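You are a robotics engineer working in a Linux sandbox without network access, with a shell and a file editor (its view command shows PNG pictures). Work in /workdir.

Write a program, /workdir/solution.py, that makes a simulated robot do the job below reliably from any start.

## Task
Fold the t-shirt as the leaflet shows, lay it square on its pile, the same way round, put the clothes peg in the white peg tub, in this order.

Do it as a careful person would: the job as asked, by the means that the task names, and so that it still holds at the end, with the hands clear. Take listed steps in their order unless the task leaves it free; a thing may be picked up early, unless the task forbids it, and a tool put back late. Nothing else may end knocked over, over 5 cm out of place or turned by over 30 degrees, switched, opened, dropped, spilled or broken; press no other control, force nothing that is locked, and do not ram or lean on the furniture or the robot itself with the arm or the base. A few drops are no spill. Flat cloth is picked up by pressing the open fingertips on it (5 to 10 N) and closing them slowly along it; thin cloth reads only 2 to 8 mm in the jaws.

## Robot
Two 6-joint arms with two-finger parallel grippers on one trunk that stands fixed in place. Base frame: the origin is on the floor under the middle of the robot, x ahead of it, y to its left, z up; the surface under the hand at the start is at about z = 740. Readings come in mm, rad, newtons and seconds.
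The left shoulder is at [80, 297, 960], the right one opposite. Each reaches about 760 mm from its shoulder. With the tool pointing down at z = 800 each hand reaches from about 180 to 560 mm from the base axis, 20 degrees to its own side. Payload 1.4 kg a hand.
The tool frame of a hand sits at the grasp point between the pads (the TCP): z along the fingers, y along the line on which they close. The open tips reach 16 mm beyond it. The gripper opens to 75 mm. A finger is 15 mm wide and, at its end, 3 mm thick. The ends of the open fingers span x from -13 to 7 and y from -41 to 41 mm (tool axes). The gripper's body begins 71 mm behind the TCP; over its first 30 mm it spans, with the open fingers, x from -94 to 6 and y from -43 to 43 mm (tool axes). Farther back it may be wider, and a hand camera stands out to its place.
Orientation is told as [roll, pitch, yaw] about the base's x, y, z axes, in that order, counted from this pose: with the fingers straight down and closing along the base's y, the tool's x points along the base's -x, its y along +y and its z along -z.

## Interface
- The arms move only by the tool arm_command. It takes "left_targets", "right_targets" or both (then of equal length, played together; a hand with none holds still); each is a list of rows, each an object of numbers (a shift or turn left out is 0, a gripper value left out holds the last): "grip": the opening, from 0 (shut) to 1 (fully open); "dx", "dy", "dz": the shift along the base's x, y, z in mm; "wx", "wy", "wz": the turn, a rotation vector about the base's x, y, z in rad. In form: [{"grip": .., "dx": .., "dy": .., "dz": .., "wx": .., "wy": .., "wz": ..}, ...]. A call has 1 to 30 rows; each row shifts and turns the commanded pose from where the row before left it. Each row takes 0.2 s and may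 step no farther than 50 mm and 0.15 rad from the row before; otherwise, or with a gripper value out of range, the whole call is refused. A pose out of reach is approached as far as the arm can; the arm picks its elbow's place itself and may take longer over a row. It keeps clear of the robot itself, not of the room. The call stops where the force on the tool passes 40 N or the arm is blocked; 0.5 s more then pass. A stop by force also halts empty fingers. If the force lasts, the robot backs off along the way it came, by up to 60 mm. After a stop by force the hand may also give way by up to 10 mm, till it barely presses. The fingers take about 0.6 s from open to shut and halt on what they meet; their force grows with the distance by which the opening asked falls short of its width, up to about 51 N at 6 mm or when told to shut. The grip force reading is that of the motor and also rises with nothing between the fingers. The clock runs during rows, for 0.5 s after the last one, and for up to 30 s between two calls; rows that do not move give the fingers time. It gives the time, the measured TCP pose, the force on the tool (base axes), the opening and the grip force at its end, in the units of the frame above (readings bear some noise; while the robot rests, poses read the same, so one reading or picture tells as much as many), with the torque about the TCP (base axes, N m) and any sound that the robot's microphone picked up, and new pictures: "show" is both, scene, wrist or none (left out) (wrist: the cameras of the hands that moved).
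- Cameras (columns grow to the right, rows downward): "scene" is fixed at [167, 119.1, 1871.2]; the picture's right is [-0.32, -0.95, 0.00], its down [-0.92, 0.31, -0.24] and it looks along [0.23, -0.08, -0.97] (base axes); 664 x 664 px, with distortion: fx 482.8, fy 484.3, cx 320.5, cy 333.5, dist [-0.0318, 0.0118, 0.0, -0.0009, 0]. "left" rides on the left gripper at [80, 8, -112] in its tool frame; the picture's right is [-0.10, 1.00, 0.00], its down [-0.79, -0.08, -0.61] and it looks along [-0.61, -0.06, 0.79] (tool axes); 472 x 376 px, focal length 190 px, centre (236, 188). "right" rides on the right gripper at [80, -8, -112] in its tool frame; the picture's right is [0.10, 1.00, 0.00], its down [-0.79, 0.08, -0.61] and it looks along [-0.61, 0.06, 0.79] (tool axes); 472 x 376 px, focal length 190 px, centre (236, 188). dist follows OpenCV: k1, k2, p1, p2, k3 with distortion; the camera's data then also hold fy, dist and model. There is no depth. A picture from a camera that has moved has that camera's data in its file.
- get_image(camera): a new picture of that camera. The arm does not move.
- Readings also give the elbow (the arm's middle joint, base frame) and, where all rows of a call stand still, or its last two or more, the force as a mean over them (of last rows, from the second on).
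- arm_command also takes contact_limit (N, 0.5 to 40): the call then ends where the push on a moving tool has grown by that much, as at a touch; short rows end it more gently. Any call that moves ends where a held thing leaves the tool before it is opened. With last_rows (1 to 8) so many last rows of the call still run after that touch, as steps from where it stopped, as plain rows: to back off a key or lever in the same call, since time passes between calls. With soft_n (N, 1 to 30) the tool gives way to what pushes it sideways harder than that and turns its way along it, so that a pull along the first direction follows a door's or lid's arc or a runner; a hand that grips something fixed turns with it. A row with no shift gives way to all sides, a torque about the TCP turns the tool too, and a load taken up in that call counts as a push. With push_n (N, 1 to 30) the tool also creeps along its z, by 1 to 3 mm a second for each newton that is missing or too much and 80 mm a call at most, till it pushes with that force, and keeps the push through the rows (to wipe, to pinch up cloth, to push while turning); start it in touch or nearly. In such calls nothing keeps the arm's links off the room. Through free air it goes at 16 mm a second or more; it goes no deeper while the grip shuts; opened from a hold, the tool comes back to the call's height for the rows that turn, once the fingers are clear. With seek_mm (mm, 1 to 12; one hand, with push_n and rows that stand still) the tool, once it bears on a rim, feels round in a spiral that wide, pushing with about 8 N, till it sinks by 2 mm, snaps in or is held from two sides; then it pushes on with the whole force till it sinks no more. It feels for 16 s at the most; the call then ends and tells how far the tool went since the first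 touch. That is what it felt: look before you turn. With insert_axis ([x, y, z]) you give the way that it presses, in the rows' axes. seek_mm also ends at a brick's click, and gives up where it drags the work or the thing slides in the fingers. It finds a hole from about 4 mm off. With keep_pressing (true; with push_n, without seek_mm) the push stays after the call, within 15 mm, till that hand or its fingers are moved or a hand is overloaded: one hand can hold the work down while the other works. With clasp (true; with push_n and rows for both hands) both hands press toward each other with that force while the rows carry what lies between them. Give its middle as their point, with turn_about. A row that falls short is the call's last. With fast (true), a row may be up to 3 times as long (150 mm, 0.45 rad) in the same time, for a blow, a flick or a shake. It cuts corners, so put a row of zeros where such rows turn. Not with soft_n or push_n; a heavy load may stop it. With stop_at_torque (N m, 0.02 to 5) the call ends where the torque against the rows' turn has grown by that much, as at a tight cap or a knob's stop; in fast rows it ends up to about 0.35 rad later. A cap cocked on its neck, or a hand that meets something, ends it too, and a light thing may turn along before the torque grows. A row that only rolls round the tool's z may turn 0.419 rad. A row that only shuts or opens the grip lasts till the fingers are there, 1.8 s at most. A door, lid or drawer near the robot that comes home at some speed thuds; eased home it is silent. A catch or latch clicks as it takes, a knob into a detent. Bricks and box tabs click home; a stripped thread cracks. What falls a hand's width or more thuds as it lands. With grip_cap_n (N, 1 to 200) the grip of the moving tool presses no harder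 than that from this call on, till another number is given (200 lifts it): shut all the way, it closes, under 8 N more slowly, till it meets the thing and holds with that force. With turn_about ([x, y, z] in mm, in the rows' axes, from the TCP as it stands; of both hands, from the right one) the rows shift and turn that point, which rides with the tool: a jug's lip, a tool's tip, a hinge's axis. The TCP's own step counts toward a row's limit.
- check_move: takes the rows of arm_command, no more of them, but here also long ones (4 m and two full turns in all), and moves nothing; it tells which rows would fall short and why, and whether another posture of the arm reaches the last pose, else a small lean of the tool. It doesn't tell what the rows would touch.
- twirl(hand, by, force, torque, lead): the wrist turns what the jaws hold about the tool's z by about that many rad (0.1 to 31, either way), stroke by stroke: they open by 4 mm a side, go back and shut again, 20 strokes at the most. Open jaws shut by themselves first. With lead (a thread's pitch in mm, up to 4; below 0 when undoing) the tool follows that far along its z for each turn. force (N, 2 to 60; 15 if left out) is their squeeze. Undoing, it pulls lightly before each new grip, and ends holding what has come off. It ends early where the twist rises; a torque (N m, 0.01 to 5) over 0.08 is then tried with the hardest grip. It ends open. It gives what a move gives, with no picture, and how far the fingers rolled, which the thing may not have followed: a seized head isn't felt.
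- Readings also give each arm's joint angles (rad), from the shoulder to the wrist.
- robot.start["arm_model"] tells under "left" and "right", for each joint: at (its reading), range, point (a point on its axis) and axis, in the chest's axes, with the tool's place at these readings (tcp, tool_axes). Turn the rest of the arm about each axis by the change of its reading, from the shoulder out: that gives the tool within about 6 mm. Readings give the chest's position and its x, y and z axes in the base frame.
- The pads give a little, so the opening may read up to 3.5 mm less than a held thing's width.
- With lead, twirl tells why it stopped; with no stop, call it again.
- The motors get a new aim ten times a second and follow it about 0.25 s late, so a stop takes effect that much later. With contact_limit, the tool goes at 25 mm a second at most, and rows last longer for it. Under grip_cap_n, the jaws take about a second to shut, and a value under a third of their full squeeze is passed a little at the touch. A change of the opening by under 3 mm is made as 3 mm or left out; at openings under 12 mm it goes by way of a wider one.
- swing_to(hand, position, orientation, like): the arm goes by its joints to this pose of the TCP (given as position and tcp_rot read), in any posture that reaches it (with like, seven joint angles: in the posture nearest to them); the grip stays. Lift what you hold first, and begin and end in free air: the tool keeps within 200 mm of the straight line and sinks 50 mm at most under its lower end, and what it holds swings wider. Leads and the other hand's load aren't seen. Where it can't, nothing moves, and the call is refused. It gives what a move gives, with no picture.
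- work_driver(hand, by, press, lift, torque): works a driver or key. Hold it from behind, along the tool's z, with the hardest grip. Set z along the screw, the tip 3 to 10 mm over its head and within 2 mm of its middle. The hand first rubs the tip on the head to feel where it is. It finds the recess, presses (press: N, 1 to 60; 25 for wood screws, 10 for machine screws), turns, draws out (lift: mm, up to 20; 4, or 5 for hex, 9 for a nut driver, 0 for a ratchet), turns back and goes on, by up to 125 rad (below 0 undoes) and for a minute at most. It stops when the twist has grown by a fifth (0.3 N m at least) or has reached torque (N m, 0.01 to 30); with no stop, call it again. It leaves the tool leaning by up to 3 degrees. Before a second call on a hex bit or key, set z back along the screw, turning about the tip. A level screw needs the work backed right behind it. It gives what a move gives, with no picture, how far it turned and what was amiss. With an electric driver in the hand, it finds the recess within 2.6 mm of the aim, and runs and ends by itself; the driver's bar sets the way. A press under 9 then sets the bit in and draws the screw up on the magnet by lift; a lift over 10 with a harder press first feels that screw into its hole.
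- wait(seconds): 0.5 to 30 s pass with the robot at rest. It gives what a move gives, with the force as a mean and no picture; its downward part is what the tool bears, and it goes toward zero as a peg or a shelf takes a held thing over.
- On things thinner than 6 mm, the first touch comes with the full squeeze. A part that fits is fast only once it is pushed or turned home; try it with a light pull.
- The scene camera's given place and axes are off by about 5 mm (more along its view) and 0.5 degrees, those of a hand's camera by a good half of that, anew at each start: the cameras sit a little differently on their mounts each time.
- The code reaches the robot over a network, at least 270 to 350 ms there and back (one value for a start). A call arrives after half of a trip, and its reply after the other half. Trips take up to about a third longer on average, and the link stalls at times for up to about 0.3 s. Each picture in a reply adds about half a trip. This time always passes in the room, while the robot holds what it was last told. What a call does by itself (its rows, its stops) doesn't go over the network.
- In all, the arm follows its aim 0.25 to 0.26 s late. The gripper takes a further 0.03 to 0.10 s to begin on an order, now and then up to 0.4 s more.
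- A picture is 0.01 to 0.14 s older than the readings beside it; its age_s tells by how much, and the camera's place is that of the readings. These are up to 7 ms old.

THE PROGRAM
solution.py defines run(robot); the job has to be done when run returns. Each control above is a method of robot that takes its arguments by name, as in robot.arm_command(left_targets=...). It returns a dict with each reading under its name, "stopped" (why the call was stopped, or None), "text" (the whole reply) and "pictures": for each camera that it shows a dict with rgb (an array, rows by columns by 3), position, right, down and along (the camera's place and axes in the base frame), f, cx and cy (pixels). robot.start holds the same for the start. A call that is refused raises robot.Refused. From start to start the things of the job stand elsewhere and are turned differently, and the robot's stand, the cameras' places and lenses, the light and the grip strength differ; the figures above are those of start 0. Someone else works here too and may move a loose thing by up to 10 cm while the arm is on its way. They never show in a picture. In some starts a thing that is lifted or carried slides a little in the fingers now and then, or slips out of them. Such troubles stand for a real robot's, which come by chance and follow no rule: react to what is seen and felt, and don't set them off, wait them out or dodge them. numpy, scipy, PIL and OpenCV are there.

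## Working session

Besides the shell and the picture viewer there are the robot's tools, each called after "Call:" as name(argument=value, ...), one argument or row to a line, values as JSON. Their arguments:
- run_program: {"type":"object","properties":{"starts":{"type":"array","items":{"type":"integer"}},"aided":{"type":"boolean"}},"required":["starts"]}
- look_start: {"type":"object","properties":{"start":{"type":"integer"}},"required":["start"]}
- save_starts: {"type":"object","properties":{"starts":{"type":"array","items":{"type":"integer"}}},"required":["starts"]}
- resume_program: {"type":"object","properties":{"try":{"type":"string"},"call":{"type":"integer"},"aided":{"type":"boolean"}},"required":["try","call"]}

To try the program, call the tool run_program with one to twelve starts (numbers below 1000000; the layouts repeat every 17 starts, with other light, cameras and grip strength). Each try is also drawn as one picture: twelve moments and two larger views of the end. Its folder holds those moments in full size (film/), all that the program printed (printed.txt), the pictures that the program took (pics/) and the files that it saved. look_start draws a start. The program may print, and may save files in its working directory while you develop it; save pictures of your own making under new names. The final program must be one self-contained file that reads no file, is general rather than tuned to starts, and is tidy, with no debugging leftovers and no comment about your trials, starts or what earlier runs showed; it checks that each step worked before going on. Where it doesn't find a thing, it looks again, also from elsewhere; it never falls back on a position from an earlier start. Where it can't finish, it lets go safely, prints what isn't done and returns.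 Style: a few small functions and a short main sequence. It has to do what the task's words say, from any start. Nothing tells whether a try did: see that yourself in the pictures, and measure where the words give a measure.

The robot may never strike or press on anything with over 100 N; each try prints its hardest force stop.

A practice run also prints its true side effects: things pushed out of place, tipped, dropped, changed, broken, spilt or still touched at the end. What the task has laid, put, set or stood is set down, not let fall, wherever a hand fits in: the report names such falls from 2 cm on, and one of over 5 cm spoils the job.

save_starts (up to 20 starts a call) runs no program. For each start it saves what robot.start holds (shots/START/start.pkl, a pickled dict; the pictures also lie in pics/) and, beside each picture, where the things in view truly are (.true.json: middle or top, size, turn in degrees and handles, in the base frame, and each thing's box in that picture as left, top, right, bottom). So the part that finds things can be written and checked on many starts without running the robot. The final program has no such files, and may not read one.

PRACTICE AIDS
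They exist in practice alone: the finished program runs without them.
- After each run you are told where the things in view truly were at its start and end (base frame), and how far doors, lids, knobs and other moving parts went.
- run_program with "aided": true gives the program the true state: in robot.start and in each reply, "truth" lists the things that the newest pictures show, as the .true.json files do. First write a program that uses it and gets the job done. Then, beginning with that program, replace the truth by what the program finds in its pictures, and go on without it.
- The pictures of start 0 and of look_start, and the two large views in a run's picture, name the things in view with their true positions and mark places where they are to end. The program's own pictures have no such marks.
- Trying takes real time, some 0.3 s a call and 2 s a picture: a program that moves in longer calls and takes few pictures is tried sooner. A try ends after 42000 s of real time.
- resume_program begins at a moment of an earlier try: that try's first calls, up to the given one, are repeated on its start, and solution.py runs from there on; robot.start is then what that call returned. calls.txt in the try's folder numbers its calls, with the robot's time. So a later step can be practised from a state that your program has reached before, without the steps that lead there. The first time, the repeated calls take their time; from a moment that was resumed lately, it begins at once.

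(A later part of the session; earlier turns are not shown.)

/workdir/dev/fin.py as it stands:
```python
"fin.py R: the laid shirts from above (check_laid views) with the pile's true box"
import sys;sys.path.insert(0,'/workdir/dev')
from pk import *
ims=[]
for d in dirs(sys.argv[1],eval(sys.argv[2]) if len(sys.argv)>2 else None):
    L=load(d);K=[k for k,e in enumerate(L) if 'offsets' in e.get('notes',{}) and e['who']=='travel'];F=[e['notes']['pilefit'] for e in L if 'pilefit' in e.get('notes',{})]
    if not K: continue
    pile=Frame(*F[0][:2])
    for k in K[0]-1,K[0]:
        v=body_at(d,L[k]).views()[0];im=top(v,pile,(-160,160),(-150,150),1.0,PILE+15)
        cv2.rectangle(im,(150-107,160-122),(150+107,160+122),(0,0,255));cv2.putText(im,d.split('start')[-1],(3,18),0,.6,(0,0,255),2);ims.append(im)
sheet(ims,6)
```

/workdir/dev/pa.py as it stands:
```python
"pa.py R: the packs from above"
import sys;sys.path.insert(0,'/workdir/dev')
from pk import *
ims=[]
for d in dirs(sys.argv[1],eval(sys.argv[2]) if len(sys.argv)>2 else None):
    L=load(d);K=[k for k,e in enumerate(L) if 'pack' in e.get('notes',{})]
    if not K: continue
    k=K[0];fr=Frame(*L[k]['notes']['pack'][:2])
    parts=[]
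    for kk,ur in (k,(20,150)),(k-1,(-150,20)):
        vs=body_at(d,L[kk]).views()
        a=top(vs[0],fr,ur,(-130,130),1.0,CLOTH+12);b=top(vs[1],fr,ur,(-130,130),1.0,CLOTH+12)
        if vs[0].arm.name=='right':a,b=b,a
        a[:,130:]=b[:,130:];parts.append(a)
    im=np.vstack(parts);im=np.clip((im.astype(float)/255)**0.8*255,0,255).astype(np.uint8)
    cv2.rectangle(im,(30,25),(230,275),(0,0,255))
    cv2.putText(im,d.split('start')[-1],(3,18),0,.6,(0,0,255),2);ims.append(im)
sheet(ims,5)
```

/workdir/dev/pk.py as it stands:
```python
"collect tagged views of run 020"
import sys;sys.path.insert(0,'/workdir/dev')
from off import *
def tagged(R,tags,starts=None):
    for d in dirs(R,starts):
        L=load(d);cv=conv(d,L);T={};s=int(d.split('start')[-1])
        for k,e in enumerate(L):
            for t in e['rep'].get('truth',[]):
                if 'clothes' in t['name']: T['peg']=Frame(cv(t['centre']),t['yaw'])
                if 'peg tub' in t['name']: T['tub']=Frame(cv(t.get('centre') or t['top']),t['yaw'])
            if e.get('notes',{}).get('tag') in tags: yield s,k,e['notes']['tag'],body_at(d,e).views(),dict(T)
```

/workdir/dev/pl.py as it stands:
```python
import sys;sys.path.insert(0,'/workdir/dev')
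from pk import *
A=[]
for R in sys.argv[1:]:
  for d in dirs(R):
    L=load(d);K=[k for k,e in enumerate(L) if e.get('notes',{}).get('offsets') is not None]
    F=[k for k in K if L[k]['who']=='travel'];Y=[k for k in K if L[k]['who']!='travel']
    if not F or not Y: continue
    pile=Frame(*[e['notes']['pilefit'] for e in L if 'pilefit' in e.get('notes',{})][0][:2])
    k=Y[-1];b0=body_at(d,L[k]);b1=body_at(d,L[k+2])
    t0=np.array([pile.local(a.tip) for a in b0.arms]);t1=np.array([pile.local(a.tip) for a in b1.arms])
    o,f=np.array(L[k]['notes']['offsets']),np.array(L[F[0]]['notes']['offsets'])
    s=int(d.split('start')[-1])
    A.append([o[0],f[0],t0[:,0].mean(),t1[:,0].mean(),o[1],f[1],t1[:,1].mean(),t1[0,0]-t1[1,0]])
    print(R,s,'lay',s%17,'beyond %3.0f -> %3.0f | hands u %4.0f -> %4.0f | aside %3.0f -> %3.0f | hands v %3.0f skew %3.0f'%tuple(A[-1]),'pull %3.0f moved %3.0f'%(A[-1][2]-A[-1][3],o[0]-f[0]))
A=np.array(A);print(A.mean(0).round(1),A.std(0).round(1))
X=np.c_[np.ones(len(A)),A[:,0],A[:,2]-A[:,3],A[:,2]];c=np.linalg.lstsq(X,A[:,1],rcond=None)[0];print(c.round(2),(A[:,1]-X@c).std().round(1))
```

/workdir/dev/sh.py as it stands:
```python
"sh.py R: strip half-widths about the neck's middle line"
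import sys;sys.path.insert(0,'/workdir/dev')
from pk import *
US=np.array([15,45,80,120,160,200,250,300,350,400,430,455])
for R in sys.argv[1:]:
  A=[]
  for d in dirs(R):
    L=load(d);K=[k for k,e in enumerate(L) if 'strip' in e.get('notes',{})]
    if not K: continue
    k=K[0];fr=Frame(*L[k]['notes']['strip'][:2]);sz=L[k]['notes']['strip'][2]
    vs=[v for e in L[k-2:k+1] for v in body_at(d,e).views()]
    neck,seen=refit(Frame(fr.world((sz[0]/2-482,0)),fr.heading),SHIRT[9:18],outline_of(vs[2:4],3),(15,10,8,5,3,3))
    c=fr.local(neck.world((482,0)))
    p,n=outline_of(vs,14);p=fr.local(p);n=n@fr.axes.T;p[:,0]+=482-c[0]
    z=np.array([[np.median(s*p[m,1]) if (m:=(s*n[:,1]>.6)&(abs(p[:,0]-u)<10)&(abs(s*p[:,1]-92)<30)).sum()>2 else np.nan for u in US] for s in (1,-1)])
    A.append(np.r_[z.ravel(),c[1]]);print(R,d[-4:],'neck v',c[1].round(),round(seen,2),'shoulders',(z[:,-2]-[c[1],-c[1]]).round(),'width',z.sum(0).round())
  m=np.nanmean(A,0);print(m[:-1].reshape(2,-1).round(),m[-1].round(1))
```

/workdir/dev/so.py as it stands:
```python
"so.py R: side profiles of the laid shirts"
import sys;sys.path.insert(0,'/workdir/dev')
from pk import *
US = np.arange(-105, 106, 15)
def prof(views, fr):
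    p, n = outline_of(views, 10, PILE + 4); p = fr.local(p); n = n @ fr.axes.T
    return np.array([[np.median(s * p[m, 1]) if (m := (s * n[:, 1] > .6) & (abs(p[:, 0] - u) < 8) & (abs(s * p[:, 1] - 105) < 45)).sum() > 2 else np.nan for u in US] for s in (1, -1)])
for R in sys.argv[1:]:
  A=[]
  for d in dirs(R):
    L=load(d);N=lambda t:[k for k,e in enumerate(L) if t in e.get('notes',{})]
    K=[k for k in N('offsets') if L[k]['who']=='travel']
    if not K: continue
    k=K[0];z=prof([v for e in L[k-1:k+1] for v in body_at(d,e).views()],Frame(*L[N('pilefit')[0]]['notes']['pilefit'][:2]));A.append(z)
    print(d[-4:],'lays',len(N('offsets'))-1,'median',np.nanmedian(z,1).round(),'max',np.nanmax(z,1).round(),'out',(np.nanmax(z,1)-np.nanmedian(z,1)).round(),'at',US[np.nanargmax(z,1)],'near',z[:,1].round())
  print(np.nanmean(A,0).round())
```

Call:
run_program(
  starts=[4013,4015,4017,4018,4019,4020,4022,4023,4024,4027,4028,4032],
)

```text
start 4013: the program ran to its end; ended at 367 s after 132 calls; force stops 1, the hardest at 40 N; side effects: none; picture: runs/033_start4013/film.png
truly, at the start (base frame, mm): blue club t-shirt middle [434.0, -70.0, 742.0], its own corners (two of the hem, then the upper outer ends) [[174.0, -252.0, 742.0], [174.0, 112.0, 743.0], [561.0, 205.0, 743.0], [561.0, -345.0, 743.0]], the middle of its top edge [658.0, -70.0, 742.0], 100% lying open; clothes peg middle [291.0, -291.0, 748.0], turned 9.0 degrees; white peg tub top [597.0, 289.0, 744.0], turned -90.0 degrees; folded blue t-shirt middle [363.0, 326.0, 771.0], turned -76.0 degrees; folded blue t-shirt middle [377.0, 328.0, 750.0], turned -79.0 degrees; field tray middle [315.0, -497.0, 755.0], turned -90.0 degrees; landing cloth middle [547.0, -481.0,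 769.0], its own corners [[525.0, -463.0, 767.0], [570.0, -583.0, 745.0], [479.0, -380.0, 766.0], [564.0, -422.0, 740.0]], 16% lying open; peg tub middle [597.0, 289.0, 756.0], turned -90.0 degrees
truly, at the end (base frame, mm): blue club t-shirt middle [361.0, 333.0, 795.0], its own corners (two of the hem, then the upper outer ends) [[436.0, 408.0, 783.0], [452.0, 322.0, 790.0], [405.0, 396.0, 807.0], [407.0, 281.0, 800.0]], the middle of its top edge [480.0, 366.0, 778.0], 28% lying open; clothes peg middle [589.0, 293.0, 752.0], turned -92.0 degrees; white peg tub top [597.0, 289.0, 744.0], turned -90.0 degrees; field tray middle [315.0, -497.0, 755.0], turned -90.0 degrees; folded blue t-shirt middle [363.0, 326.0, 771.0], turned -76.0 degrees; folded blue t-shirt middle [377.0, 328.0, 750.0], turned -79.0 degrees; landing cloth middle [547.0, -481.0, 769.0], its own corners [[525.0, -463.0, 767.0], [570.0, -583.0, 745.0], [479.0, -380.0, 766.0], [564.0, -422.0, 740.0]], 16% lying open

start 4015: the program ran to its end; ended at 373 s after 128 calls; force stops 0; side effects: none; picture: runs/033_start4015/film.png
truly, at the start (base frame, mm): blue club t-shirt middle [484.0, 80.0, 742.0], its own corners (two of the hem, then the upper outer ends) [[224.0, -102.0, 742.0], [224.0, 262.0, 743.0], [611.0, 355.0, 743.0], [611.0, -195.0, 743.0]], the middle of its top edge [708.0, 80.0, 742.0], 100% lying open; clothes peg middle [397.0, -182.0, 748.0], turned -24.0 degrees; white peg tub top [632.0, 454.0, 744.0], turned -82.0 degrees; folded blue t-shirt middle [375.0, 496.0, 771.0], turned -92.0 degrees; folded blue t-shirt middle [384.0, 486.0, 750.0], turned -95.0 degrees; field tray middle [365.0, -347.0, 755.0], turned -90.0 degrees; peg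 tub middle [632.0, 454.0, 756.0], turned -82.0 degrees; landing cloth middle [597.0, -331.0, 769.0], its own corners [[575.0, -313.0, 767.0], [620.0, -433.0, 745.0], [529.0, -230.0, 766.0], [614.0, -272.0, 740.0]], 16% lying open
truly, at the end (base frame, mm): blue club t-shirt middle [356.0, 490.0, 796.0], its own corners (two of the hem, then the upper outer ends) [[448.0, 530.0, 786.0], [452.0, 419.0, 788.0], [407.0, 529.0, 819.0], [380.0, 448.0, 790.0]], the middle of its top edge [477.0, 504.0, 783.0], 27% lying open; clothes peg middle [632.0, 458.0, 752.0], turned 97.0 degrees; white peg tub top [632.0, 455.0, 744.0], turned -82.0 degrees; folded blue t-shirt middle [375.0, 496.0, 771.0], turned -92.0 degrees; folded blue t-shirt middle [384.0, 486.0, 750.0], turned -95.0 degrees; field tray middle [365.0, -347.0, 755.0], turned -90.0 degrees

start 4017: the program ran to its end; ended at 371 s after 133 calls; force stops 0; side effects: none; picture: runs/033_start4017/film.png
truly, at the start (base frame, mm): blue club t-shirt middle [434.0, 30.0, 742.0], its own corners (two of the hem, then the upper outer ends) [[174.0, -152.0, 742.0], [174.0, 212.0, 743.0], [561.0, 305.0, 743.0], [561.0, -245.0, 743.0]], the middle of its top edge [658.0, 30.0, 742.0], 100% lying open; clothes peg middle [405.0, -200.0, 748.0], turned -17.0 degrees; white peg tub top [559.0, 431.0, 744.0], turned -118.0 degrees; folded blue t-shirt middle [316.0, 416.0, 771.0], turned -93.0 degrees; folded blue t-shirt middle [325.0, 405.0, 750.0], turned -95.0 degrees; field tray middle [315.0, -397.0, 755.0], turned -90.0 degrees; peg tub middle [559.0, 431.0, 756.0], turned -118.0 degrees
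truly, at the end (base frame, mm): blue club t-shirt middle [300.0, 418.0, 795.0], its own corners (two of the hem, then the upper outer ends) [[399.0, 458.0, 792.0], [379.0, 327.0, 788.0], [367.0, 420.0, 790.0], [331.0, 384.0, 806.0]], the middle of its top edge [430.0, 416.0, 783.0], 30% lying open; clothes peg middle [560.0, 430.0, 752.0], turned 64.0 degrees; white peg tub top [558.0, 432.0, 744.0], turned -118.0 degrees; folded blue t-shirt middle [316.0, 416.0, 771.0], turned -93.0 degrees; folded blue t-shirt middle [325.0, 405.0, 750.0], turned -95.0 degrees; field tray middle [315.0, -397.0, 755.0], turned -90.0 degrees; landing cloth middle [547.0, -381.0, 769.0], its own corners [[525.0, -363.0, 767.0], [570.0, -483.0, 745.0], [479.0, -280.0, 766.0], [564.0, -322.0, 740.0]], 16% lying open; peg tub middle [558.0, 432.0, 756.0], turned -118.0 degrees

start 4018: the program ran to its end; ended at 359 s after 123 calls; force stops 0; side effects: none; picture: runs/033_start4018/film.png
truly, at the start (base frame, mm): blue club t-shirt middle [434.0, 80.0, 742.0], its own corners (two of the hem, then the upper outer ends) [[174.0, -102.0, 742.0], [174.0, 262.0, 743.0], [561.0, 355.0, 743.0], [561.0, -195.0, 743.0]], the middle of its top edge [658.0, 80.0, 742.0], 100% lying open; clothes peg middle [346.0, -184.0, 748.0], turned 1.0 degrees; white peg tub top [533.0, 503.0, 744.0], turned -107.0 degrees; folded blue t-shirt middle [309.0, 500.0, 771.0], turned -88.0 degrees; folded blue t-shirt middle [319.0, 494.0, 750.0], turned -90.0 degrees; peg tub middle [533.0, 503.0, 756.0], turned -107.0 degrees; field tray middle [315.0, -347.0, 755.0], turned -90.0 degrees; landing cloth middle [547.0, -331.0, 769.0], its own corners [[525.0, -313.0, 767.0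], [570.0, -433.0, 745.0], [479.0, -230.0, 766.0], [564.0, -272.0, 740.0]], 16% lying open; leaflet middle [754.0, 432.0, 873.0], turned -90.0 degrees
truly, at the end (base frame, mm): blue club t-shirt middle [302.0, 498.0, 796.0], its own corners (two of the hem, then the upper outer ends) [[383.0, 546.0, 790.0], [393.0, 447.0, 789.0], [372.0, 543.0, 812.0], [323.0, 451.0, 793.0]], the middle of its top edge [428.0, 504.0, 782.0], 27% lying open; clothes peg middle [543.0, 501.0, 752.0], turned 73.0 degrees; white peg tub top [533.0, 503.0, 744.0], turned -107.0 degrees; folded blue t-shirt middle [309.0, 500.0, 771.0], turned -88.0 degrees; folded blue t-shirt middle [319.0, 494.0, 750.0], turned -90.0 degrees; field tray middle [315.0, -347.0, 755.0], turned -90.0 degrees; peg tub middle [533.0, 503.0, 756.0], turned -107.0 degrees; landing cloth middle [547.0, -331.0, 769.0], its own corners [[525.0, -313.0, 767.0], [570.0, -433.0, 745.0], [479.0, -230.0, 766.0], [564.0, -272.0, 740.0]], 16% lying open

start 4019: the program ran to its end; ended at 364 s after 130 calls; force stops 0; side effects: none; picture: runs/033_start4019/film.png
truly, at the start (base frame, mm): blue club t-shirt middle [434.0, -120.0, 742.0], its own corners (two of the hem, then the upper outer ends) [[174.0, -302.0, 742.0], [174.0, 62.0, 743.0], [561.0, 155.0, 743.0], [561.0, -395.0, 743.0]], the middle of its top edge [658.0, -120.0, 742.0], 100% lying open; clothes peg middle [346.0, -375.0, 748.0], turned -15.0 degrees; white peg tub top [602.0, 287.0, 744.0], turned -93.0 degrees; folded blue t-shirt middle [374.0, 308.0, 771.0], turned -89.0 degrees; folded blue t-shirt middle [383.0, 301.0, 750.0], turned -91.0 degrees; peg tub middle [602.0, 287.0, 756.0], turned -93.0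 degrees
truly, at the end (base frame, mm): blue club t-shirt middle [356.0, 307.0, 796.0], its own corners (two of the hem, then the upper outer ends) [[436.0, 332.0, 790.0], [431.0, 290.0, 792.0], [423.0, 360.0, 810.0], [372.0, 245.0, 809.0]], the middle of its top edge [484.0, 306.0, 783.0], 27% lying open; clothes peg middle [608.0, 290.0, 752.0], turned -88.0 degrees; white peg tub top [601.0, 287.0, 744.0], turned -93.0 degrees; field tray middle [315.0, -547.0, 755.0], turned -90.0 degrees; folded blue t-shirt middle [374.0, 308.0, 771.0], turned -89.0 degrees; folded blue t-shirt middle [383.0, 301.0, 750.0], turned -91.0 degrees; landing cloth middle [547.0, -531.0, 769.0], its own corners [[525.0, -513.0, 767.0], [570.0, -633.0, 745.0], [479.0, -430.0, 766.0], [564.0, -472.0, 740.0]], 16% lying open

start 4020: the program ran to its end; ended at 352 s after 122 calls; force stops 0; side effects: none; picture: runs/033_start4020/film.png
truly, at the start (base frame, mm): blue club t-shirt middle [434.0, -70.0, 742.0], its own corners (two of the hem, then the upper outer ends) [[174.0, -252.0, 742.0], [174.0, 112.0, 743.0], [561.0, 205.0, 743.0], [561.0, -345.0, 743.0]], the middle of its top edge [658.0, -70.0, 742.0], 100% lying open; clothes peg middle [333.0, -308.0, 748.0], turned 8.0 degrees; white peg tub top [597.0, 306.0, 744.0], turned -83.0 degrees; folded blue t-shirt middle [383.0, 349.0, 771.0], turned -88.0 degrees; folded blue t-shirt middle [392.0, 342.0, 750.0], turned -91.0 degrees; field tray middle [315.0, -497.0, 755.0], turned -90.0 degrees; landing cloth middle [547.0, -481.0, 769.0], its own corners [[525.0, -463.0, 767.0], [570.0, -583.0, 745.0], [479.0, -380.0, 766.0], [564.0, -422.0, 740.0]], 16% lying open; peg tub middle [597.0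, 306.0, 756.0], turned -83.0 degrees
truly, at the end (base frame, mm): blue club t-shirt middle [373.0, 348.0, 793.0], its own corners (two of the hem, then the upper outer ends) [[467.0, 428.0, 791.0], [462.0, 318.0, 791.0], [409.0, 415.0, 796.0], [416.0, 286.0, 792.0]], the middle of its top edge [505.0, 355.0, 778.0], 28% lying open; clothes peg middle [593.0, 308.0, 752.0], turned -85.0 degrees; white peg tub top [597.0, 306.0, 744.0], turned -83.0 degrees; field tray middle [315.0, -497.0, 755.0], turned -90.0 degrees; folded blue t-shirt middle [383.0, 349.0, 771.0], turned -88.0 degrees; folded blue t-shirt middle [392.0, 342.0, 750.0], turned -91.0 degrees; landing cloth middle [547.0, -481.0, 769.0], its own corners [[525.0, -463.0, 767.0], [570.0, -583.0, 745.0], [479.0, -380.0, 766.0], [564.0, -422.0, 740.0]], 16% lying open

start 4022: the program ran to its end; ended at 356 s after 125 calls; force stops 0; side effects: none; picture: runs/033_start4022/film.png
truly, at the start (base frame, mm): blue club t-shirt middle [434.0, 30.0, 742.0], its own corners (two of the hem, then the upper outer ends) [[174.0, -152.0, 742.0], [174.0, 212.0, 743.0], [561.0, 305.0, 743.0], [561.0, -245.0, 743.0]], the middle of its top edge [658.0, 30.0, 742.0], 100% lying open; clothes peg middle [322.0, -224.0, 748.0], turned 3.0 degrees; white peg tub top [562.0, 449.0, 744.0], turned -59.0 degrees; folded blue t-shirt middle [319.0, 402.0, 771.0], turned -86.0 degrees; folded blue t-shirt middle [333.0, 398.0, 750.0], turned -88.0 degrees; field tray middle [315.0, -397.0, 755.0], turned -90.0 degrees; landing cloth middle [547.0, -381.0, 769.0], its own corners [[525.0, -363.0, 767.0], [570.0, -483.0, 745.0], [479.0, -280.0, 766.0], [564.0, -322.0, 740.0]], 16% lying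 open
truly, at the end (base frame, mm): blue club t-shirt middle [310.0, 403.0, 795.0], its own corners (two of the hem, then the upper outer ends) [[401.0, 441.0, 791.0], [405.0, 373.0, 791.0], [348.0, 462.0, 800.0], [337.0, 351.0, 791.0]], the middle of its top edge [442.0, 428.0, 776.0], 27% lying open; clothes peg middle [554.0, 453.0, 752.0], turned -55.0 degrees; white peg tub top [561.0, 448.0, 744.0], turned -59.0 degrees; folded blue t-shirt middle [319.0, 402.0, 771.0], turned -86.0 degrees; folded blue t-shirt middle [333.0, 398.0, 750.0], turned -88.0 degrees; field tray middle [315.0, -397.0, 755.0], turned -90.0 degrees; landing cloth middle [547.0, -381.0, 769.0], its own corners [[525.0, -363.0, 767.0], [570.0, -483.0, 745.0], [479.0, -280.0, 766.0], [564.0, -322.0, 740.0]], 16% lying open; peg tub middle [561.0, 448.0, 756.0], turned -59.0 degrees

start 4023: the program ran to its end; ended at 360 s after 128 calls; force stops 1, the hardest at 40 N; side effects: none; picture: runs/033_start4023/film.png
truly, at the start (base frame, mm): blue club t-shirt middle [434.0, -20.0, 742.0], its own corners (two of the hem, then the upper outer ends) [[174.0, -202.0, 742.0], [174.0, 162.0, 743.0], [561.0, 255.0, 743.0], [561.0, -295.0, 743.0]], the middle of its top edge [658.0, -20.0, 742.0], 100% lying open; clothes peg middle [399.0, -231.0, 748.0], turned -13.0 degrees; white peg tub top [587.0, 365.0, 744.0], turned -90.0 degrees; folded blue t-shirt middle [378.0, 400.0, 771.0], turned -88.0 degrees; folded blue t-shirt middle [388.0, 393.0, 750.0], turned -91.0 degrees; field tray middle [315.0, -447.0, 755.0], turned -90.0 degrees; peg tub middle [587.0, 365.0, 756.0], turned -90.0 degrees; landing cloth middle [547.0, -431.0, 769.0], its own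 corners [[525.0, -413.0, 767.0], [570.0, -533.0, 745.0], [479.0, -330.0, 766.0], [564.0, -372.0, 740.0]], 16% lying open
truly, at the end (base frame, mm): blue club t-shirt middle [369.0, 398.0, 795.0], its own corners (two of the hem, then the upper outer ends) [[461.0, 450.0, 786.0], [461.0, 379.0, 796.0], [426.0, 446.0, 808.0], [391.0, 328.0, 802.0]], the middle of its top edge [500.0, 405.0, 781.0], 28% lying open; clothes peg middle [584.0, 370.0, 752.0], turned 90.0 degrees; white peg tub top [585.0, 365.0, 744.0], turned -90.0 degrees; field tray middle [315.0, -447.0, 755.0], turned -90.0 degrees; folded blue t-shirt middle [378.0, 400.0, 771.0], turned -89.0 degrees; folded blue t-shirt middle [388.0, 393.0, 750.0], turned -91.0 degrees; landing cloth middle [547.0, -431.0, 769.0], its own corners [[525.0, -413.0, 767.0], [570.0, -533.0, 745.0], [479.0, -330.0, 766.0], [564.0, -372.0, 740.0]], 16% lying open; peg tub middle [585.0, 365.0, 756.0], turned -90.0 degrees

start 4024: the program ran to its end; ended at 346 s after 121 calls; force stops 0; side effects: none; picture: runs/033_start4024/film.png
truly, at the start (base frame, mm): blue club t-shirt middle [434.0, -120.0, 742.0], its own corners (two of the hem, then the upper outer ends) [[174.0, -302.0, 742.0], [174.0, 62.0, 743.0], [561.0, 155.0, 743.0], [561.0, -395.0, 743.0]], the middle of its top edge [658.0, -120.0, 742.0], 100% lying open; clothes peg middle [305.0, -345.0, 748.0], turned 8.0 degrees; white peg tub top [605.0, 261.0, 744.0], turned -87.0 degrees; folded blue t-shirt middle [360.0, 295.0, 771.0], turned -82.0 degrees; folded blue t-shirt middle [373.0, 295.0, 750.0], turned -84.0 degrees; field tray middle [315.0, -547.0, 755.0], turned -90.0 degrees; landing cloth middle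 [547.0, -531.0, 769.0], its own corners [[525.0, -513.0, 767.0], [570.0, -633.0, 745.0], [479.0, -430.0, 766.0], [564.0, -472.0, 740.0]], 16% lying open
truly, at the end (base frame, mm): blue club t-shirt middle [342.0, 299.0, 796.0], its own corners (two of the hem, then the upper outer ends) [[437.0, 335.0, 789.0], [436.0, 274.0, 791.0], [361.0, 371.0, 806.0], [378.0, 246.0, 802.0]], the middle of its top edge [472.0, 317.0, 783.0], 27% lying open; clothes peg middle [596.0, 264.0, 752.0], turned -92.0 degrees; white peg tub top [604.0, 261.0, 744.0], turned -87.0 degrees; field tray middle [315.0, -547.0, 755.0], turned -90.0 degrees; folded blue t-shirt middle [360.0, 295.0, 771.0], turned -82.0 degrees; folded blue t-shirt middle [373.0, 295.0, 750.0], turned -84.0 degrees; landing cloth middle [547.0, -531.0, 769.0], its own corners [[525.0, -513.0, 767.0], [570.0, -633.0, 745.0], [479.0, -430.0, 766.0], [564.0, -472.0, 740.0]], 16% lying open

start 4027: the program ran to its end; ended at 351 s after 123 calls; force stops 0; side effects: none; picture: runs/033_start4027/film.png
truly, at the start (base frame, mm): blue club t-shirt middle [434.0, 30.0, 742.0], its own corners (two of the hem, then the upper outer ends) [[174.0, -152.0, 742.0], [174.0, 212.0, 743.0], [561.0, 305.0, 743.0], [561.0, -245.0, 743.0]], the middle of its top edge [658.0, 30.0, 742.0], 100% lying open; clothes peg middle [316.0, -231.0, 748.0], turned -27.0 degrees; white peg tub top [544.0, 477.0, 744.0], turned -80.0 degrees; folded blue t-shirt middle [316.0, 404.0, 771.0], turned -97.0 degrees; folded blue t-shirt middle [325.0, 390.0, 750.0], turned -99.0 degrees; field tray middle [315.0, -397.0, 755.0], turned -90.0 degrees; landing cloth middle [547.0, -381.0, 769.0], its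 own corners [[525.0, -363.0, 767.0], [570.0, -483.0, 745.0], [479.0, -280.0, 766.0], [564.0, -322.0, 740.0]], 16% lying open; peg tub middle [544.0, 477.0, 756.0], turned -80.0 degrees
truly, at the end (base frame, mm): blue club t-shirt middle [310.0, 400.0, 794.0], its own corners (two of the hem, then the upper outer ends) [[412.0, 450.0, 788.0], [397.0, 329.0, 792.0], [370.0, 432.0, 806.0], [326.0, 354.0, 789.0]], the middle of its top edge [439.0, 393.0, 779.0], 29% lying open; clothes peg middle [545.0, 481.0, 752.0], turned 100.0 degrees; white peg tub top [543.0, 477.0, 744.0], turned -80.0 degrees; field tray middle [315.0, -397.0, 755.0], turned -90.0 degrees; landing cloth middle [547.0, -381.0, 769.0], its own corners [[525.0, -363.0, 767.0], [570.0, -483.0, 745.0], [479.0, -280.0, 766.0], [564.0, -322.0, 740.0]], 16% lying open; peg tub middle [543.0, 477.0, 756.0], turned -80.0 degrees

start 4028: the program ran to its end; ended at 356 s after 121 calls; force stops 0; side effects: none; picture: runs/033_start4028/film.png
truly, at the start (base frame, mm): blue club t-shirt middle [434.0, -70.0, 742.0], its own corners (two of the hem, then the upper outer ends) [[174.0, -252.0, 742.0], [174.0, 112.0, 743.0], [561.0, 205.0, 743.0], [561.0, -345.0, 743.0]], the middle of its top edge [658.0, -70.0, 742.0], 100% lying open; clothes peg middle [341.0, -282.0, 748.0], turned 16.0 degrees; white peg tub top [587.0, 331.0, 744.0], turned -78.0 degrees; folded blue t-shirt middle [359.0, 338.0, 771.0], turned -83.0 degrees; folded blue t-shirt middle [373.0, 336.0, 750.0], turned -85.0 degrees; peg tub middle [587.0, 331.0, 756.0], turned -78.0 degrees; field tray middle [315.0, -497.0, 755.0], turned -90.0 degrees; leaflet middle [772.0, 256.0, 873.0],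 turned -86.0 degrees
truly, at the end (base frame, mm): blue club t-shirt middle [348.0, 338.0, 795.0], its own corners (two of the hem, then the upper outer ends) [[432.0, 388.0, 787.0], [437.0, 276.0, 791.0], [421.0, 369.0, 797.0], [391.0, 303.0, 807.0]], the middle of its top edge [477.0, 354.0, 782.0], 30% lying open; clothes peg middle [579.0, 341.0, 752.0], turned -82.0 degrees; white peg tub top [587.0, 331.0, 744.0], turned -78.0 degrees; field tray middle [315.0, -497.0, 755.0], turned -90.0 degrees; folded blue t-shirt middle [359.0, 338.0, 771.0], turned -83.0 degrees; folded blue t-shirt middle [373.0, 336.0, 750.0], turned -85.0 degrees; landing cloth middle [547.0, -481.0, 769.0], its own corners [[525.0, -463.0, 767.0], [570.0, -583.0, 745.0], [479.0, -380.0, 766.0], [564.0, -422.0, 740.0]], 16% lying open

start 4032: the program ran to its end; ended at 396 s after 131 calls; force stops 0; side effects: none; picture: runs/033_start4032/film.png
truly, at the start (base frame, mm): blue club t-shirt middle [484.0, 80.0, 742.0], its own corners (two of the hem, then the upper outer ends) [[224.0, -102.0, 742.0], [224.0, 262.0, 743.0], [611.0, 355.0, 743.0], [611.0, -195.0, 743.0]], the middle of its top edge [708.0, 80.0, 742.0], 100% lying open; clothes peg middle [397.0, -182.0, 748.0], turned -24.0 degrees; white peg tub top [632.0, 454.0, 744.0], turned -82.0 degrees; folded blue t-shirt middle [375.0, 496.0, 771.0], turned -92.0 degrees; folded blue t-shirt middle [384.0, 486.0, 750.0], turned -95.0 degrees; peg tub middle [632.0, 454.0, 756.0], turned -82.0 degrees; field tray middle [365.0, -347.0, 755.0], turned -90.0 degrees
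truly, at the end (base frame, mm): blue club t-shirt middle [369.0, 492.0, 796.0], its own corners (two of the hem, then the upper outer ends) [[463.0, 538.0, 785.0], [454.0, 413.0, 788.0], [440.0, 526.0, 807.0], [412.0, 456.0, 796.0]], the middle of its top edge [489.0, 496.0, 783.0], 29% lying open; clothes peg middle [641.0, 463.0, 752.0], turned 97.0 degrees; white peg tub top [633.0, 454.0, 744.0], turned -82.0 degrees; folded blue t-shirt middle [375.0, 496.0, 771.0], turned -92.0 degrees; folded blue t-shirt middle [384.0, 486.0, 750.0], turned -95.0 degrees; field tray middle [365.0, -347.0, 755.0], turned -90.0 degrees
```

```bash
cd /workdir; python dev/so.py 033 2>&1 | grep -v "WARN\|Warn\|nanm"; python dev/pl.py 033 2>&1 | grep -v "WARN\|Warn\|nanm"; python dev/sh.py 033 2>&1 | grep -v "WARN\|Warn\|nanm" | tail -2;  grep -B3 -A2 '!!\|Not done' runs/033*/log.txt | cut -c10-210; python dev/fin.py 033 2>&1 | grep -v "WARN\|Warn\|nanm"
```

```text
4013 lays 1 median [106.  97.] max [112.  99.] out [6. 1.] at [  75 -105] near [105.  98.]
4015 lays 1 median [ 94. 113.] max [ 98. 122.] out [4. 9.] at [30 60] near [ 93. 112.]
4017 lays 1 median [101. 109.] max [109. 124.] out [ 8. 16.] at [75 45] near [ 96. 102.]
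4018 lays 1 median [ 96. 107.] max [103. 118.] out [ 7. 11.] at [-90  60] near [103. 103.]
4019 lays 1 median [96. 99.] max [101. 103.] out [4. 4.] at [-105   15] near [97. 97.]
4020 lays 1 median [ 98. 102.] max [108. 106.] out [10.  4.] at [  15 -105] near [ 97. 102.]
4022 lays 1 median [96. 98.] max [101. 109.] out [ 5. 11.] at [-105 -105] near [100. 107.]
4023 lays 1 median [ 92. 100.] max [100. 104.] out [9. 4.] at [  45 -105] near [ 93. 102.]
4024 lays 1 median [96. 95.] max [102.  97.] out [6. 2.] at [-105 -105] near [100.  94.]
4027 lays 1 median [ 99. 111.] max [105. 116.] out [5. 5.] at [45 60] near [ 97. 109.]
4028 lays 1 median [101. 106.] max [107. 118.] out [ 6. 12.] at [-105   75] near [103. 100.]
4032 lays 2 median [ 98. 111.] max [109. 118.] out [11.  7.] at [45 60] near [ 98. 105.]
[[ 99.  98.  98.  98.  98.  98.  98.  99. 100. 100. 101. 100.  97.  92.  82.]
 [104. 103. 102. 102. 103. 103. 104. 105. 107. 108. 109. 109. 105.  99.  93.]]
033 4013 lay 1 beyond  11 ->   7 | hands u  -53 ->  -67 | aside  -1 ->   3 | hands v   4 skew -12 pull  14 moved   4
033 4015 lay 3 beyond  22 ->  -5 | hands u  -57 ->  -81 | aside   3 ->  -1 | hands v  -1 skew  -8 pull  25 moved  27
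033 4017 lay 5 beyond  30 ->   3 | hands u  -53 ->  -83 | aside  10 ->   3 | hands v   1 skew  -8 pull  30 moved  27
033 4018 lay 6 beyond  31 ->  10 | hands u  -56 ->  -82 | aside  -8 ->  -8 | hands v   1 skew -18 pull  26 moved  21
033 4019 lay 7 beyond  34 ->   1 | hands u  -52 ->  -82 | aside  -3 ->  -7 | hands v   1 skew -13 pull  31 moved  33
033 4020 lay 8 beyond  38 ->   4 | hands u  -54 ->  -86 | aside  -5 ->  -1 | hands v   2 skew -17 pull  32 moved  34
033 4022 lay 10 beyond  19 ->  10 | hands u  -59 ->  -80 | aside   8 ->   7 | hands v   2 skew  -8 pull  20 moved   9
033 4023 lay 11 beyond  32 ->   2 | hands u  -52 ->  -84 | aside  -6 ->  -5 | hands v   0 skew  -7 pull  32 moved  30
033 4024 lay 12 beyond  17 ->  -1 | hands u  -57 ->  -78 | aside   9 ->  -1 | hands v   1 skew -12 pull  21 moved  18
033 4027 lay 15 beyond  34 ->   8 | hands u  -53 ->  -84 | aside  -5 ->  -1 | hands v   6 skew -13 pull  31 moved  26
033 4028 lay 16 beyond  28 ->   6 | hands u  -57 ->  -82 | aside   0 ->  -3 | hands v   2 skew -12 pull  24 moved  23
033 4032 lay 3 beyond  21 ->  12 | hands u  -67 ->  -81 | aside -10 ->  -9 | hands v  -0 skew -15 pull  14 moved   9
[ 26.4   4.7 -55.9 -80.8  -0.5  -1.9   1.7 -11.9] [8.  4.7 4.3 4.6 6.4 4.7 1.8 3.4]
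[34.7  1.  -1.6  0.3] 3.2
[[82. 86. 90. 95. 98. 98. 96. 95. 92. 87. 83. 79.]
 [85. 88. 92. 95. 97. 97. 96. 95. 92. 90. 88. 86.]] -2.0
start4013/log.txt- 55 press     t=160.6 T=87668 r tip [ 290.7 -148.7  742.5] miss [-3.6 -1.4  0.2] F [-0.9, 2.4, 15.3] w 35.4 0.0 
start4013/log.txt- 56 pinch     t=162.3 T=87775 l tip [296.4 -23.9 743.3] miss [0. 0. 0.] F [1.8, -1.5, 0.9] w 20.0 0.1 NOT OK
start4013/log.txt- 56 pinch     t=162.3 T=87775 r tip [ 287.1 -148.5  742.6] miss [0. 0. 0.] F [-1.2, 0.7, 4.6] w 20.4 0.0 NOT OK
start4013/log.txt:    !! stopped in row 4 (left hand): the force on the tool passed its limit at 40 N (the readings are from after the stop); the commanded pose is now the measured one
start4013/log.txt- 57 press     t=164.2 T=87907 l tip [301.6 -19.5 741.7] miss [-3.2  1.4 -0.6] F [-1.3, -1.0, 9.3] w 20.0 0.4 
start4013/log.txt- 57 press     t=164.2 T=87907 r tip [ 290.4 -148.6  740.5] miss [-11.5  -1.2  -1.8] F [-6.9, -0.6, 17.1] w 20.6 0.7 

start4023/log.txt- 56 press     t=163.2 T=87602 r tip [ 294.3 -109.1  741.3] miss [-2.9 -2.1 -1. ] F [0.6, -1.6, 15.2] w 35.1 0.1 
start4023/log.txt- 57 pinch     t=165.0 T=87718 l tip [292.7  14.2 744.7] miss [0. 0. 0.] F [0.7, -0.7, -0.3] w 16.0 0.0 NOT OK
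start4023/log.txt- 57 pinch     t=165.0 T=87718 r tip [ 301.2 -105.1  742.3] miss [0. 0. 0.] F [2.5, 2.4, 1.5] w 12.5 1.2 NOT OK
start4023/log.txt:    !! stopped in row 5 (left hand): the force on the tool passed its limit at 40 N (the readings are from after the stop); the commanded pose is now the measured one
start4023/log.txt- 58 press     t=166.8 T=87843 l tip [296.3  16.9 742.7] miss [-6.1 -1.3  0.3] F [-2.8, 0.8, 12.1] w 16.4 0.1 
start4023/log.txt- 58 press     t=166.8 T=87843 r tip [ 301.5 -106.8  740.2] miss [-5.4 -0.1 -2.1] F [-0.6, 1.7, 8.6] w 15.6 0.0 
```

View /workdir/v/a.png

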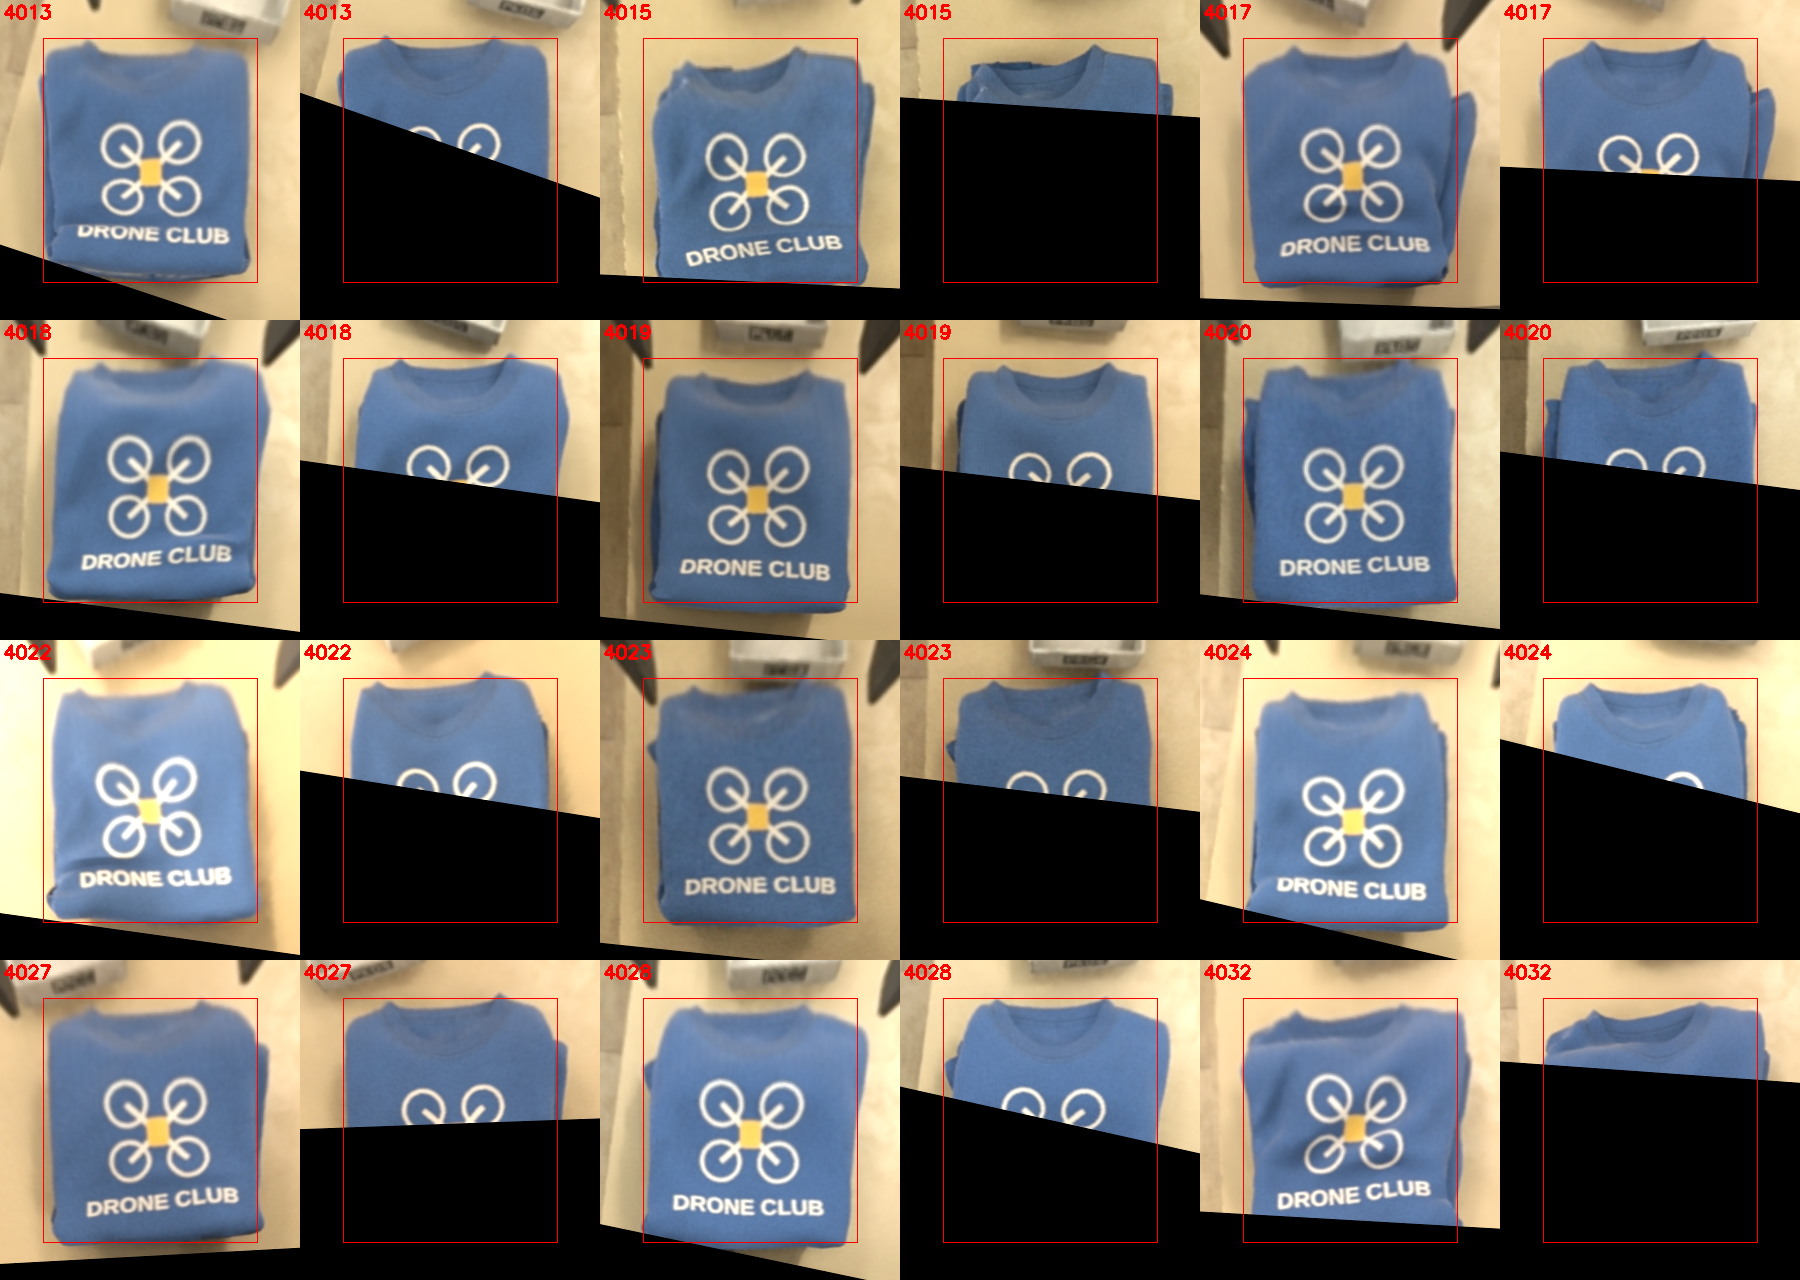

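```bash
cd /workdir && python dev/pa.py 033 2>&1 | grep -v "WARN\|Warn\|nanm"; cp v/a.png v/pa033.png; python dev/lt.py 033 2>&1 | grep -v "WARN\|Warn\|nanm" >/dev/null; cp v/a.png v/lt033.png; for s in 4017 4015 4032; do echo $s; grep 'carry\|pinch_end' runs/033_start$s/log.txt | tail -14 | cut -c1-130; done
```

```text
4017
 60 pinch_end t=171.0 T=87906 r tip [320.2 -47.2 761.2] miss [3.8 8.8 8.9] F [-1.7, 0.8, -3.8] w 0.0 45.6 
 67 pinch_end t=185.7 T=88594 r tip [321.  -48.6 760.2] miss [0.6 7.2 7.9] F [-0.9, -0.1, -3.2] w 2.2 58.1 
 93 pinch_end t=264.5 T=90721 l tip [487.2  67.5 753.7] miss [ 5.9 -1.7 -2.3] F [-0.6, -1.0, -2.6] w 7.7 24.6 
 93 pinch_end t=264.5 T=90721 r tip [424.5 -71.  759.5] miss [6.1 0.1 3.5] F [-0.4, -0.6, -4.2] w 8.1 31.0 
 94 carry     t=267.4 T=90873 l tip [ 393.1  114.8 1016.8] miss [-3.2  3.1 -3.8] F [4.0, -3.0, 4.3] w 7.4 22.8 
 94 carry     t=267.4 T=90873 r tip [ 328.5  -27.7 1025.9] miss [-1.6  8.1  5.3] F [0.7, -0.1, -3.8] w 7.8 30.0 
 95 carry     t=271.3 T=91039 l tip [ 421.9  496.5 1021.1] miss [-1.9  2.3 -4.9] F [-5.6, -8.1, -5.0] w 7.3 22.1 
 95 carry     t=271.3 T=91039 r tip [ 414.1  339.5 1011.9] miss [-1.4  6.7 -2.3] F [-5.1, -14.8, -1.3] w 7.6 29.4 
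 96 carry     t=276.2 T=91213 l tip [259.1 498.4 833.4] miss [ 0.2 -4.5  0.3] F [2.0, -1.5, 2.4] w 7.1 21.2 
 96 carry     t=276.2 T=91213 r tip [261.1 343.8 839.7] miss [6.3 2.6 8.1] F [-5.7, -15.7, -1.0] w 7.3 26.7 
 97 carry     t=279.4 T=91329 l tip [239.5 501.5 810.3] miss [ 1.2 -2.5  1.3] F [2.4, -1.3, 4.6] w 7.3 22.4 
 97 carry     t=279.4 T=91329 r tip [237.1 344.7 814.4] miss [1.8 2.5 5.4] F [0.1, 3.0, 2.9] w 7.3 26.8 
 98 carry     t=281.3 T=91421 l tip [230.  501.8 799.4] miss [ 1.7 -2.7  4.4] F [3.5, -1.1, 6.5] w 7.6 22.4 
 98 carry     t=281.3 T=91421 r tip [230.3 345.6 800.6] miss [5.1 2.9 5.6] F [-3.9, -13.8, 2.7] w 7.3 26.1 
4015
 57 pinch_end t=165.4 T=87774 r tip [318.2 -33.8 756.8] miss [2.  3.7 4.5] F [-2.4, 0.1, -4.1] w 3.5 51.4 
 64 pinch_end t=179.9 T=88495 l tip [315.7  99.7 752.8] miss [-5.3 -1.5  0.5] F [-1.6, -1.2, -3.7] w 4.2 6.4 
 88 pinch_end t=254.7 T=90410 l tip [473.1  68.1 753.2] miss [ 4.9 -2.7 -2.8] F [0.2, -0.6, -3.0] w 7.3 20.2 
 88 pinch_end t=254.7 T=90410 r tip [398.9 -71.9 757.6] miss [ 5.3 -2.   1.6] F [-0.8, -1.8, -3.9] w 8.8 21.2 
 89 carry     t=257.6 T=90595 l tip [ 383.7  122.1 1020. ] miss [-2.4  3.3  0.2] F [3.5, -2.3, 2.0] w 7.3 18.9 
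 89 carry     t=257.6 T=90595 r tip [ 308.3  -23.9 1018.7] miss [ 0.5  5.  -1. ] F [0.7, -0.4, -3.8] w 8.4 20.5 
 90 carry     t=267.6 T=90965 l tip [ 449.8  551.2 1032. ] miss [ 0.7 -6.4 -5.5] F [-6.5, -12.2, -7.1] w 7.3 18.4 
 90 carry     t=267.6 T=90965 r tip [ 434.7  395.3 1004.5] miss [-7.7  4.9  3.9] F [-4.4, -5.7, 1.1] w 8.0 17.2 
 91 carry     t=274.6 T=91229 l tip [317.1 578.1 842. ] miss [ 1.4 -1.1  7.6] F [1.3, -2.9, 2.1] w 7.0 18.3 
 91 carry     t=274.6 T=91229 r tip [317.5 411.1 824.3] miss [ 4.2 -0.8 -5.6] F [-1.2, -1.6, -0.1] w 7.7 15.9 
 92 carry     t=278.4 T=91361 l tip [299.4 580.6 809.6] miss [ 0.9 -1.4  0.6] F [-1.1, -3.7, 3.4] w 7.3 18.4 
 92 carry     t=278.4 T=91361 r tip [300.9 414.4 814.8] miss [ 1.3 -0.3  5.8] F [0.0, 2.3, 0.3] w 7.7 15.4 
 93 carry     t=280.4 T=91460 l tip [292.  580.1 799.7] miss [ 1.4 -2.3  4.7] F [3.4, 0.7, 5.9] w 7.3 19.5 
 93 carry     t=280.4 T=91460 r tip [293.4 415.9 806.4] miss [ 1.8  1.  11.4] F [-1.0, 1.0, 3.8] w 7.3 15.2 
4032
 88 carry     t=265.1 T=90590 l tip [ 451.   548.5 1043.7] miss [  2.1 -10.2  -4.1] F [-1.5, -4.8, -1.7] w 6.6 24.8 
 88 carry     t=265.1 T=90590 r tip [ 435.   390.6 1018.6] miss [-6.9  4.   7.7] F [-3.4, -6.7, 2.3] w 7.3 28.1 
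 89 carry     t=271.6 T=90840 l tip [307.3 575.6 840.3] miss [-1.  -5.1  3.7] F [1.7, -1.6, 3.3] w 6.6 24.3 
 89 carry     t=271.6 T=90840 r tip [311.8 407.5 829.7] miss [ 6.2 -0.9 -2.4] F [-2.0, -1.9, 0.7] w 7.3 27.5 
 90 carry     t=278.4 T=91103 l tip [ 449.5  555.7 1029.9] miss [  0.6  -3.  -17.9] F [-3.9, -9.5, -6.0] w 6.3 23.7 
 90 carry     t=278.4 T=91103 r tip [ 435.9  389.8 1020.1] miss [-6.1  3.2  9.2] F [3.6, 8.9, -1.8] w 7.3 26.8 
 91 carry     t=288.5 T=91424 l tip [ 446.1  553.3 1043.8] miss [-2.8 -5.5 -9.9] F [6.3, 4.1, 3.0] w 6.3 24.6 
 91 carry     t=288.5 T=91424 r tip [ 435.3  390.6 1015. ] miss [-6.7  4.  10. ] F [-0.1, 1.2, 2.8] w 7.3 27.4 
 92 carry     t=295.0 T=91639 l tip [307.2 580.2 839.8] miss [ 1.5 -0.5  2.5] F [-0.2, -5.5, 2.2] w 6.3 23.6 
 92 carry     t=295.0 T=91639 r tip [306.  409.5 827.2] miss [-2.3  1.2 -4.2] F [0.1, 4.5, -0.5] w 7.3 26.6 
 93 carry     t=298.9 T=91730 l tip [292.2 580.6 812.5] miss [ 0.4 -3.   3.5] F [1.4, -1.6, 3.4] w 6.3 22.9 
 93 carry     t=298.9 T=91730 r tip [296.6 410.1 810.7] miss [-3.8 -0.7  1.7] F [-5.8, -13.1, 3.3] w 7.3 26.8 
 94 carry     t=300.9 T=91785 l tip [288.6 581.1 802.6] miss [ 1.3 -2.6  7.6] F [1.3, -2.1, 6.0] w 6.3 23.9 
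 94 carry     t=300.9 T=91785 r tip [296.4 413.2 803.3] miss [0.5 2.2 8.3] F [-3.7, -3.6, 3.8] w 7.3 26.7 
```

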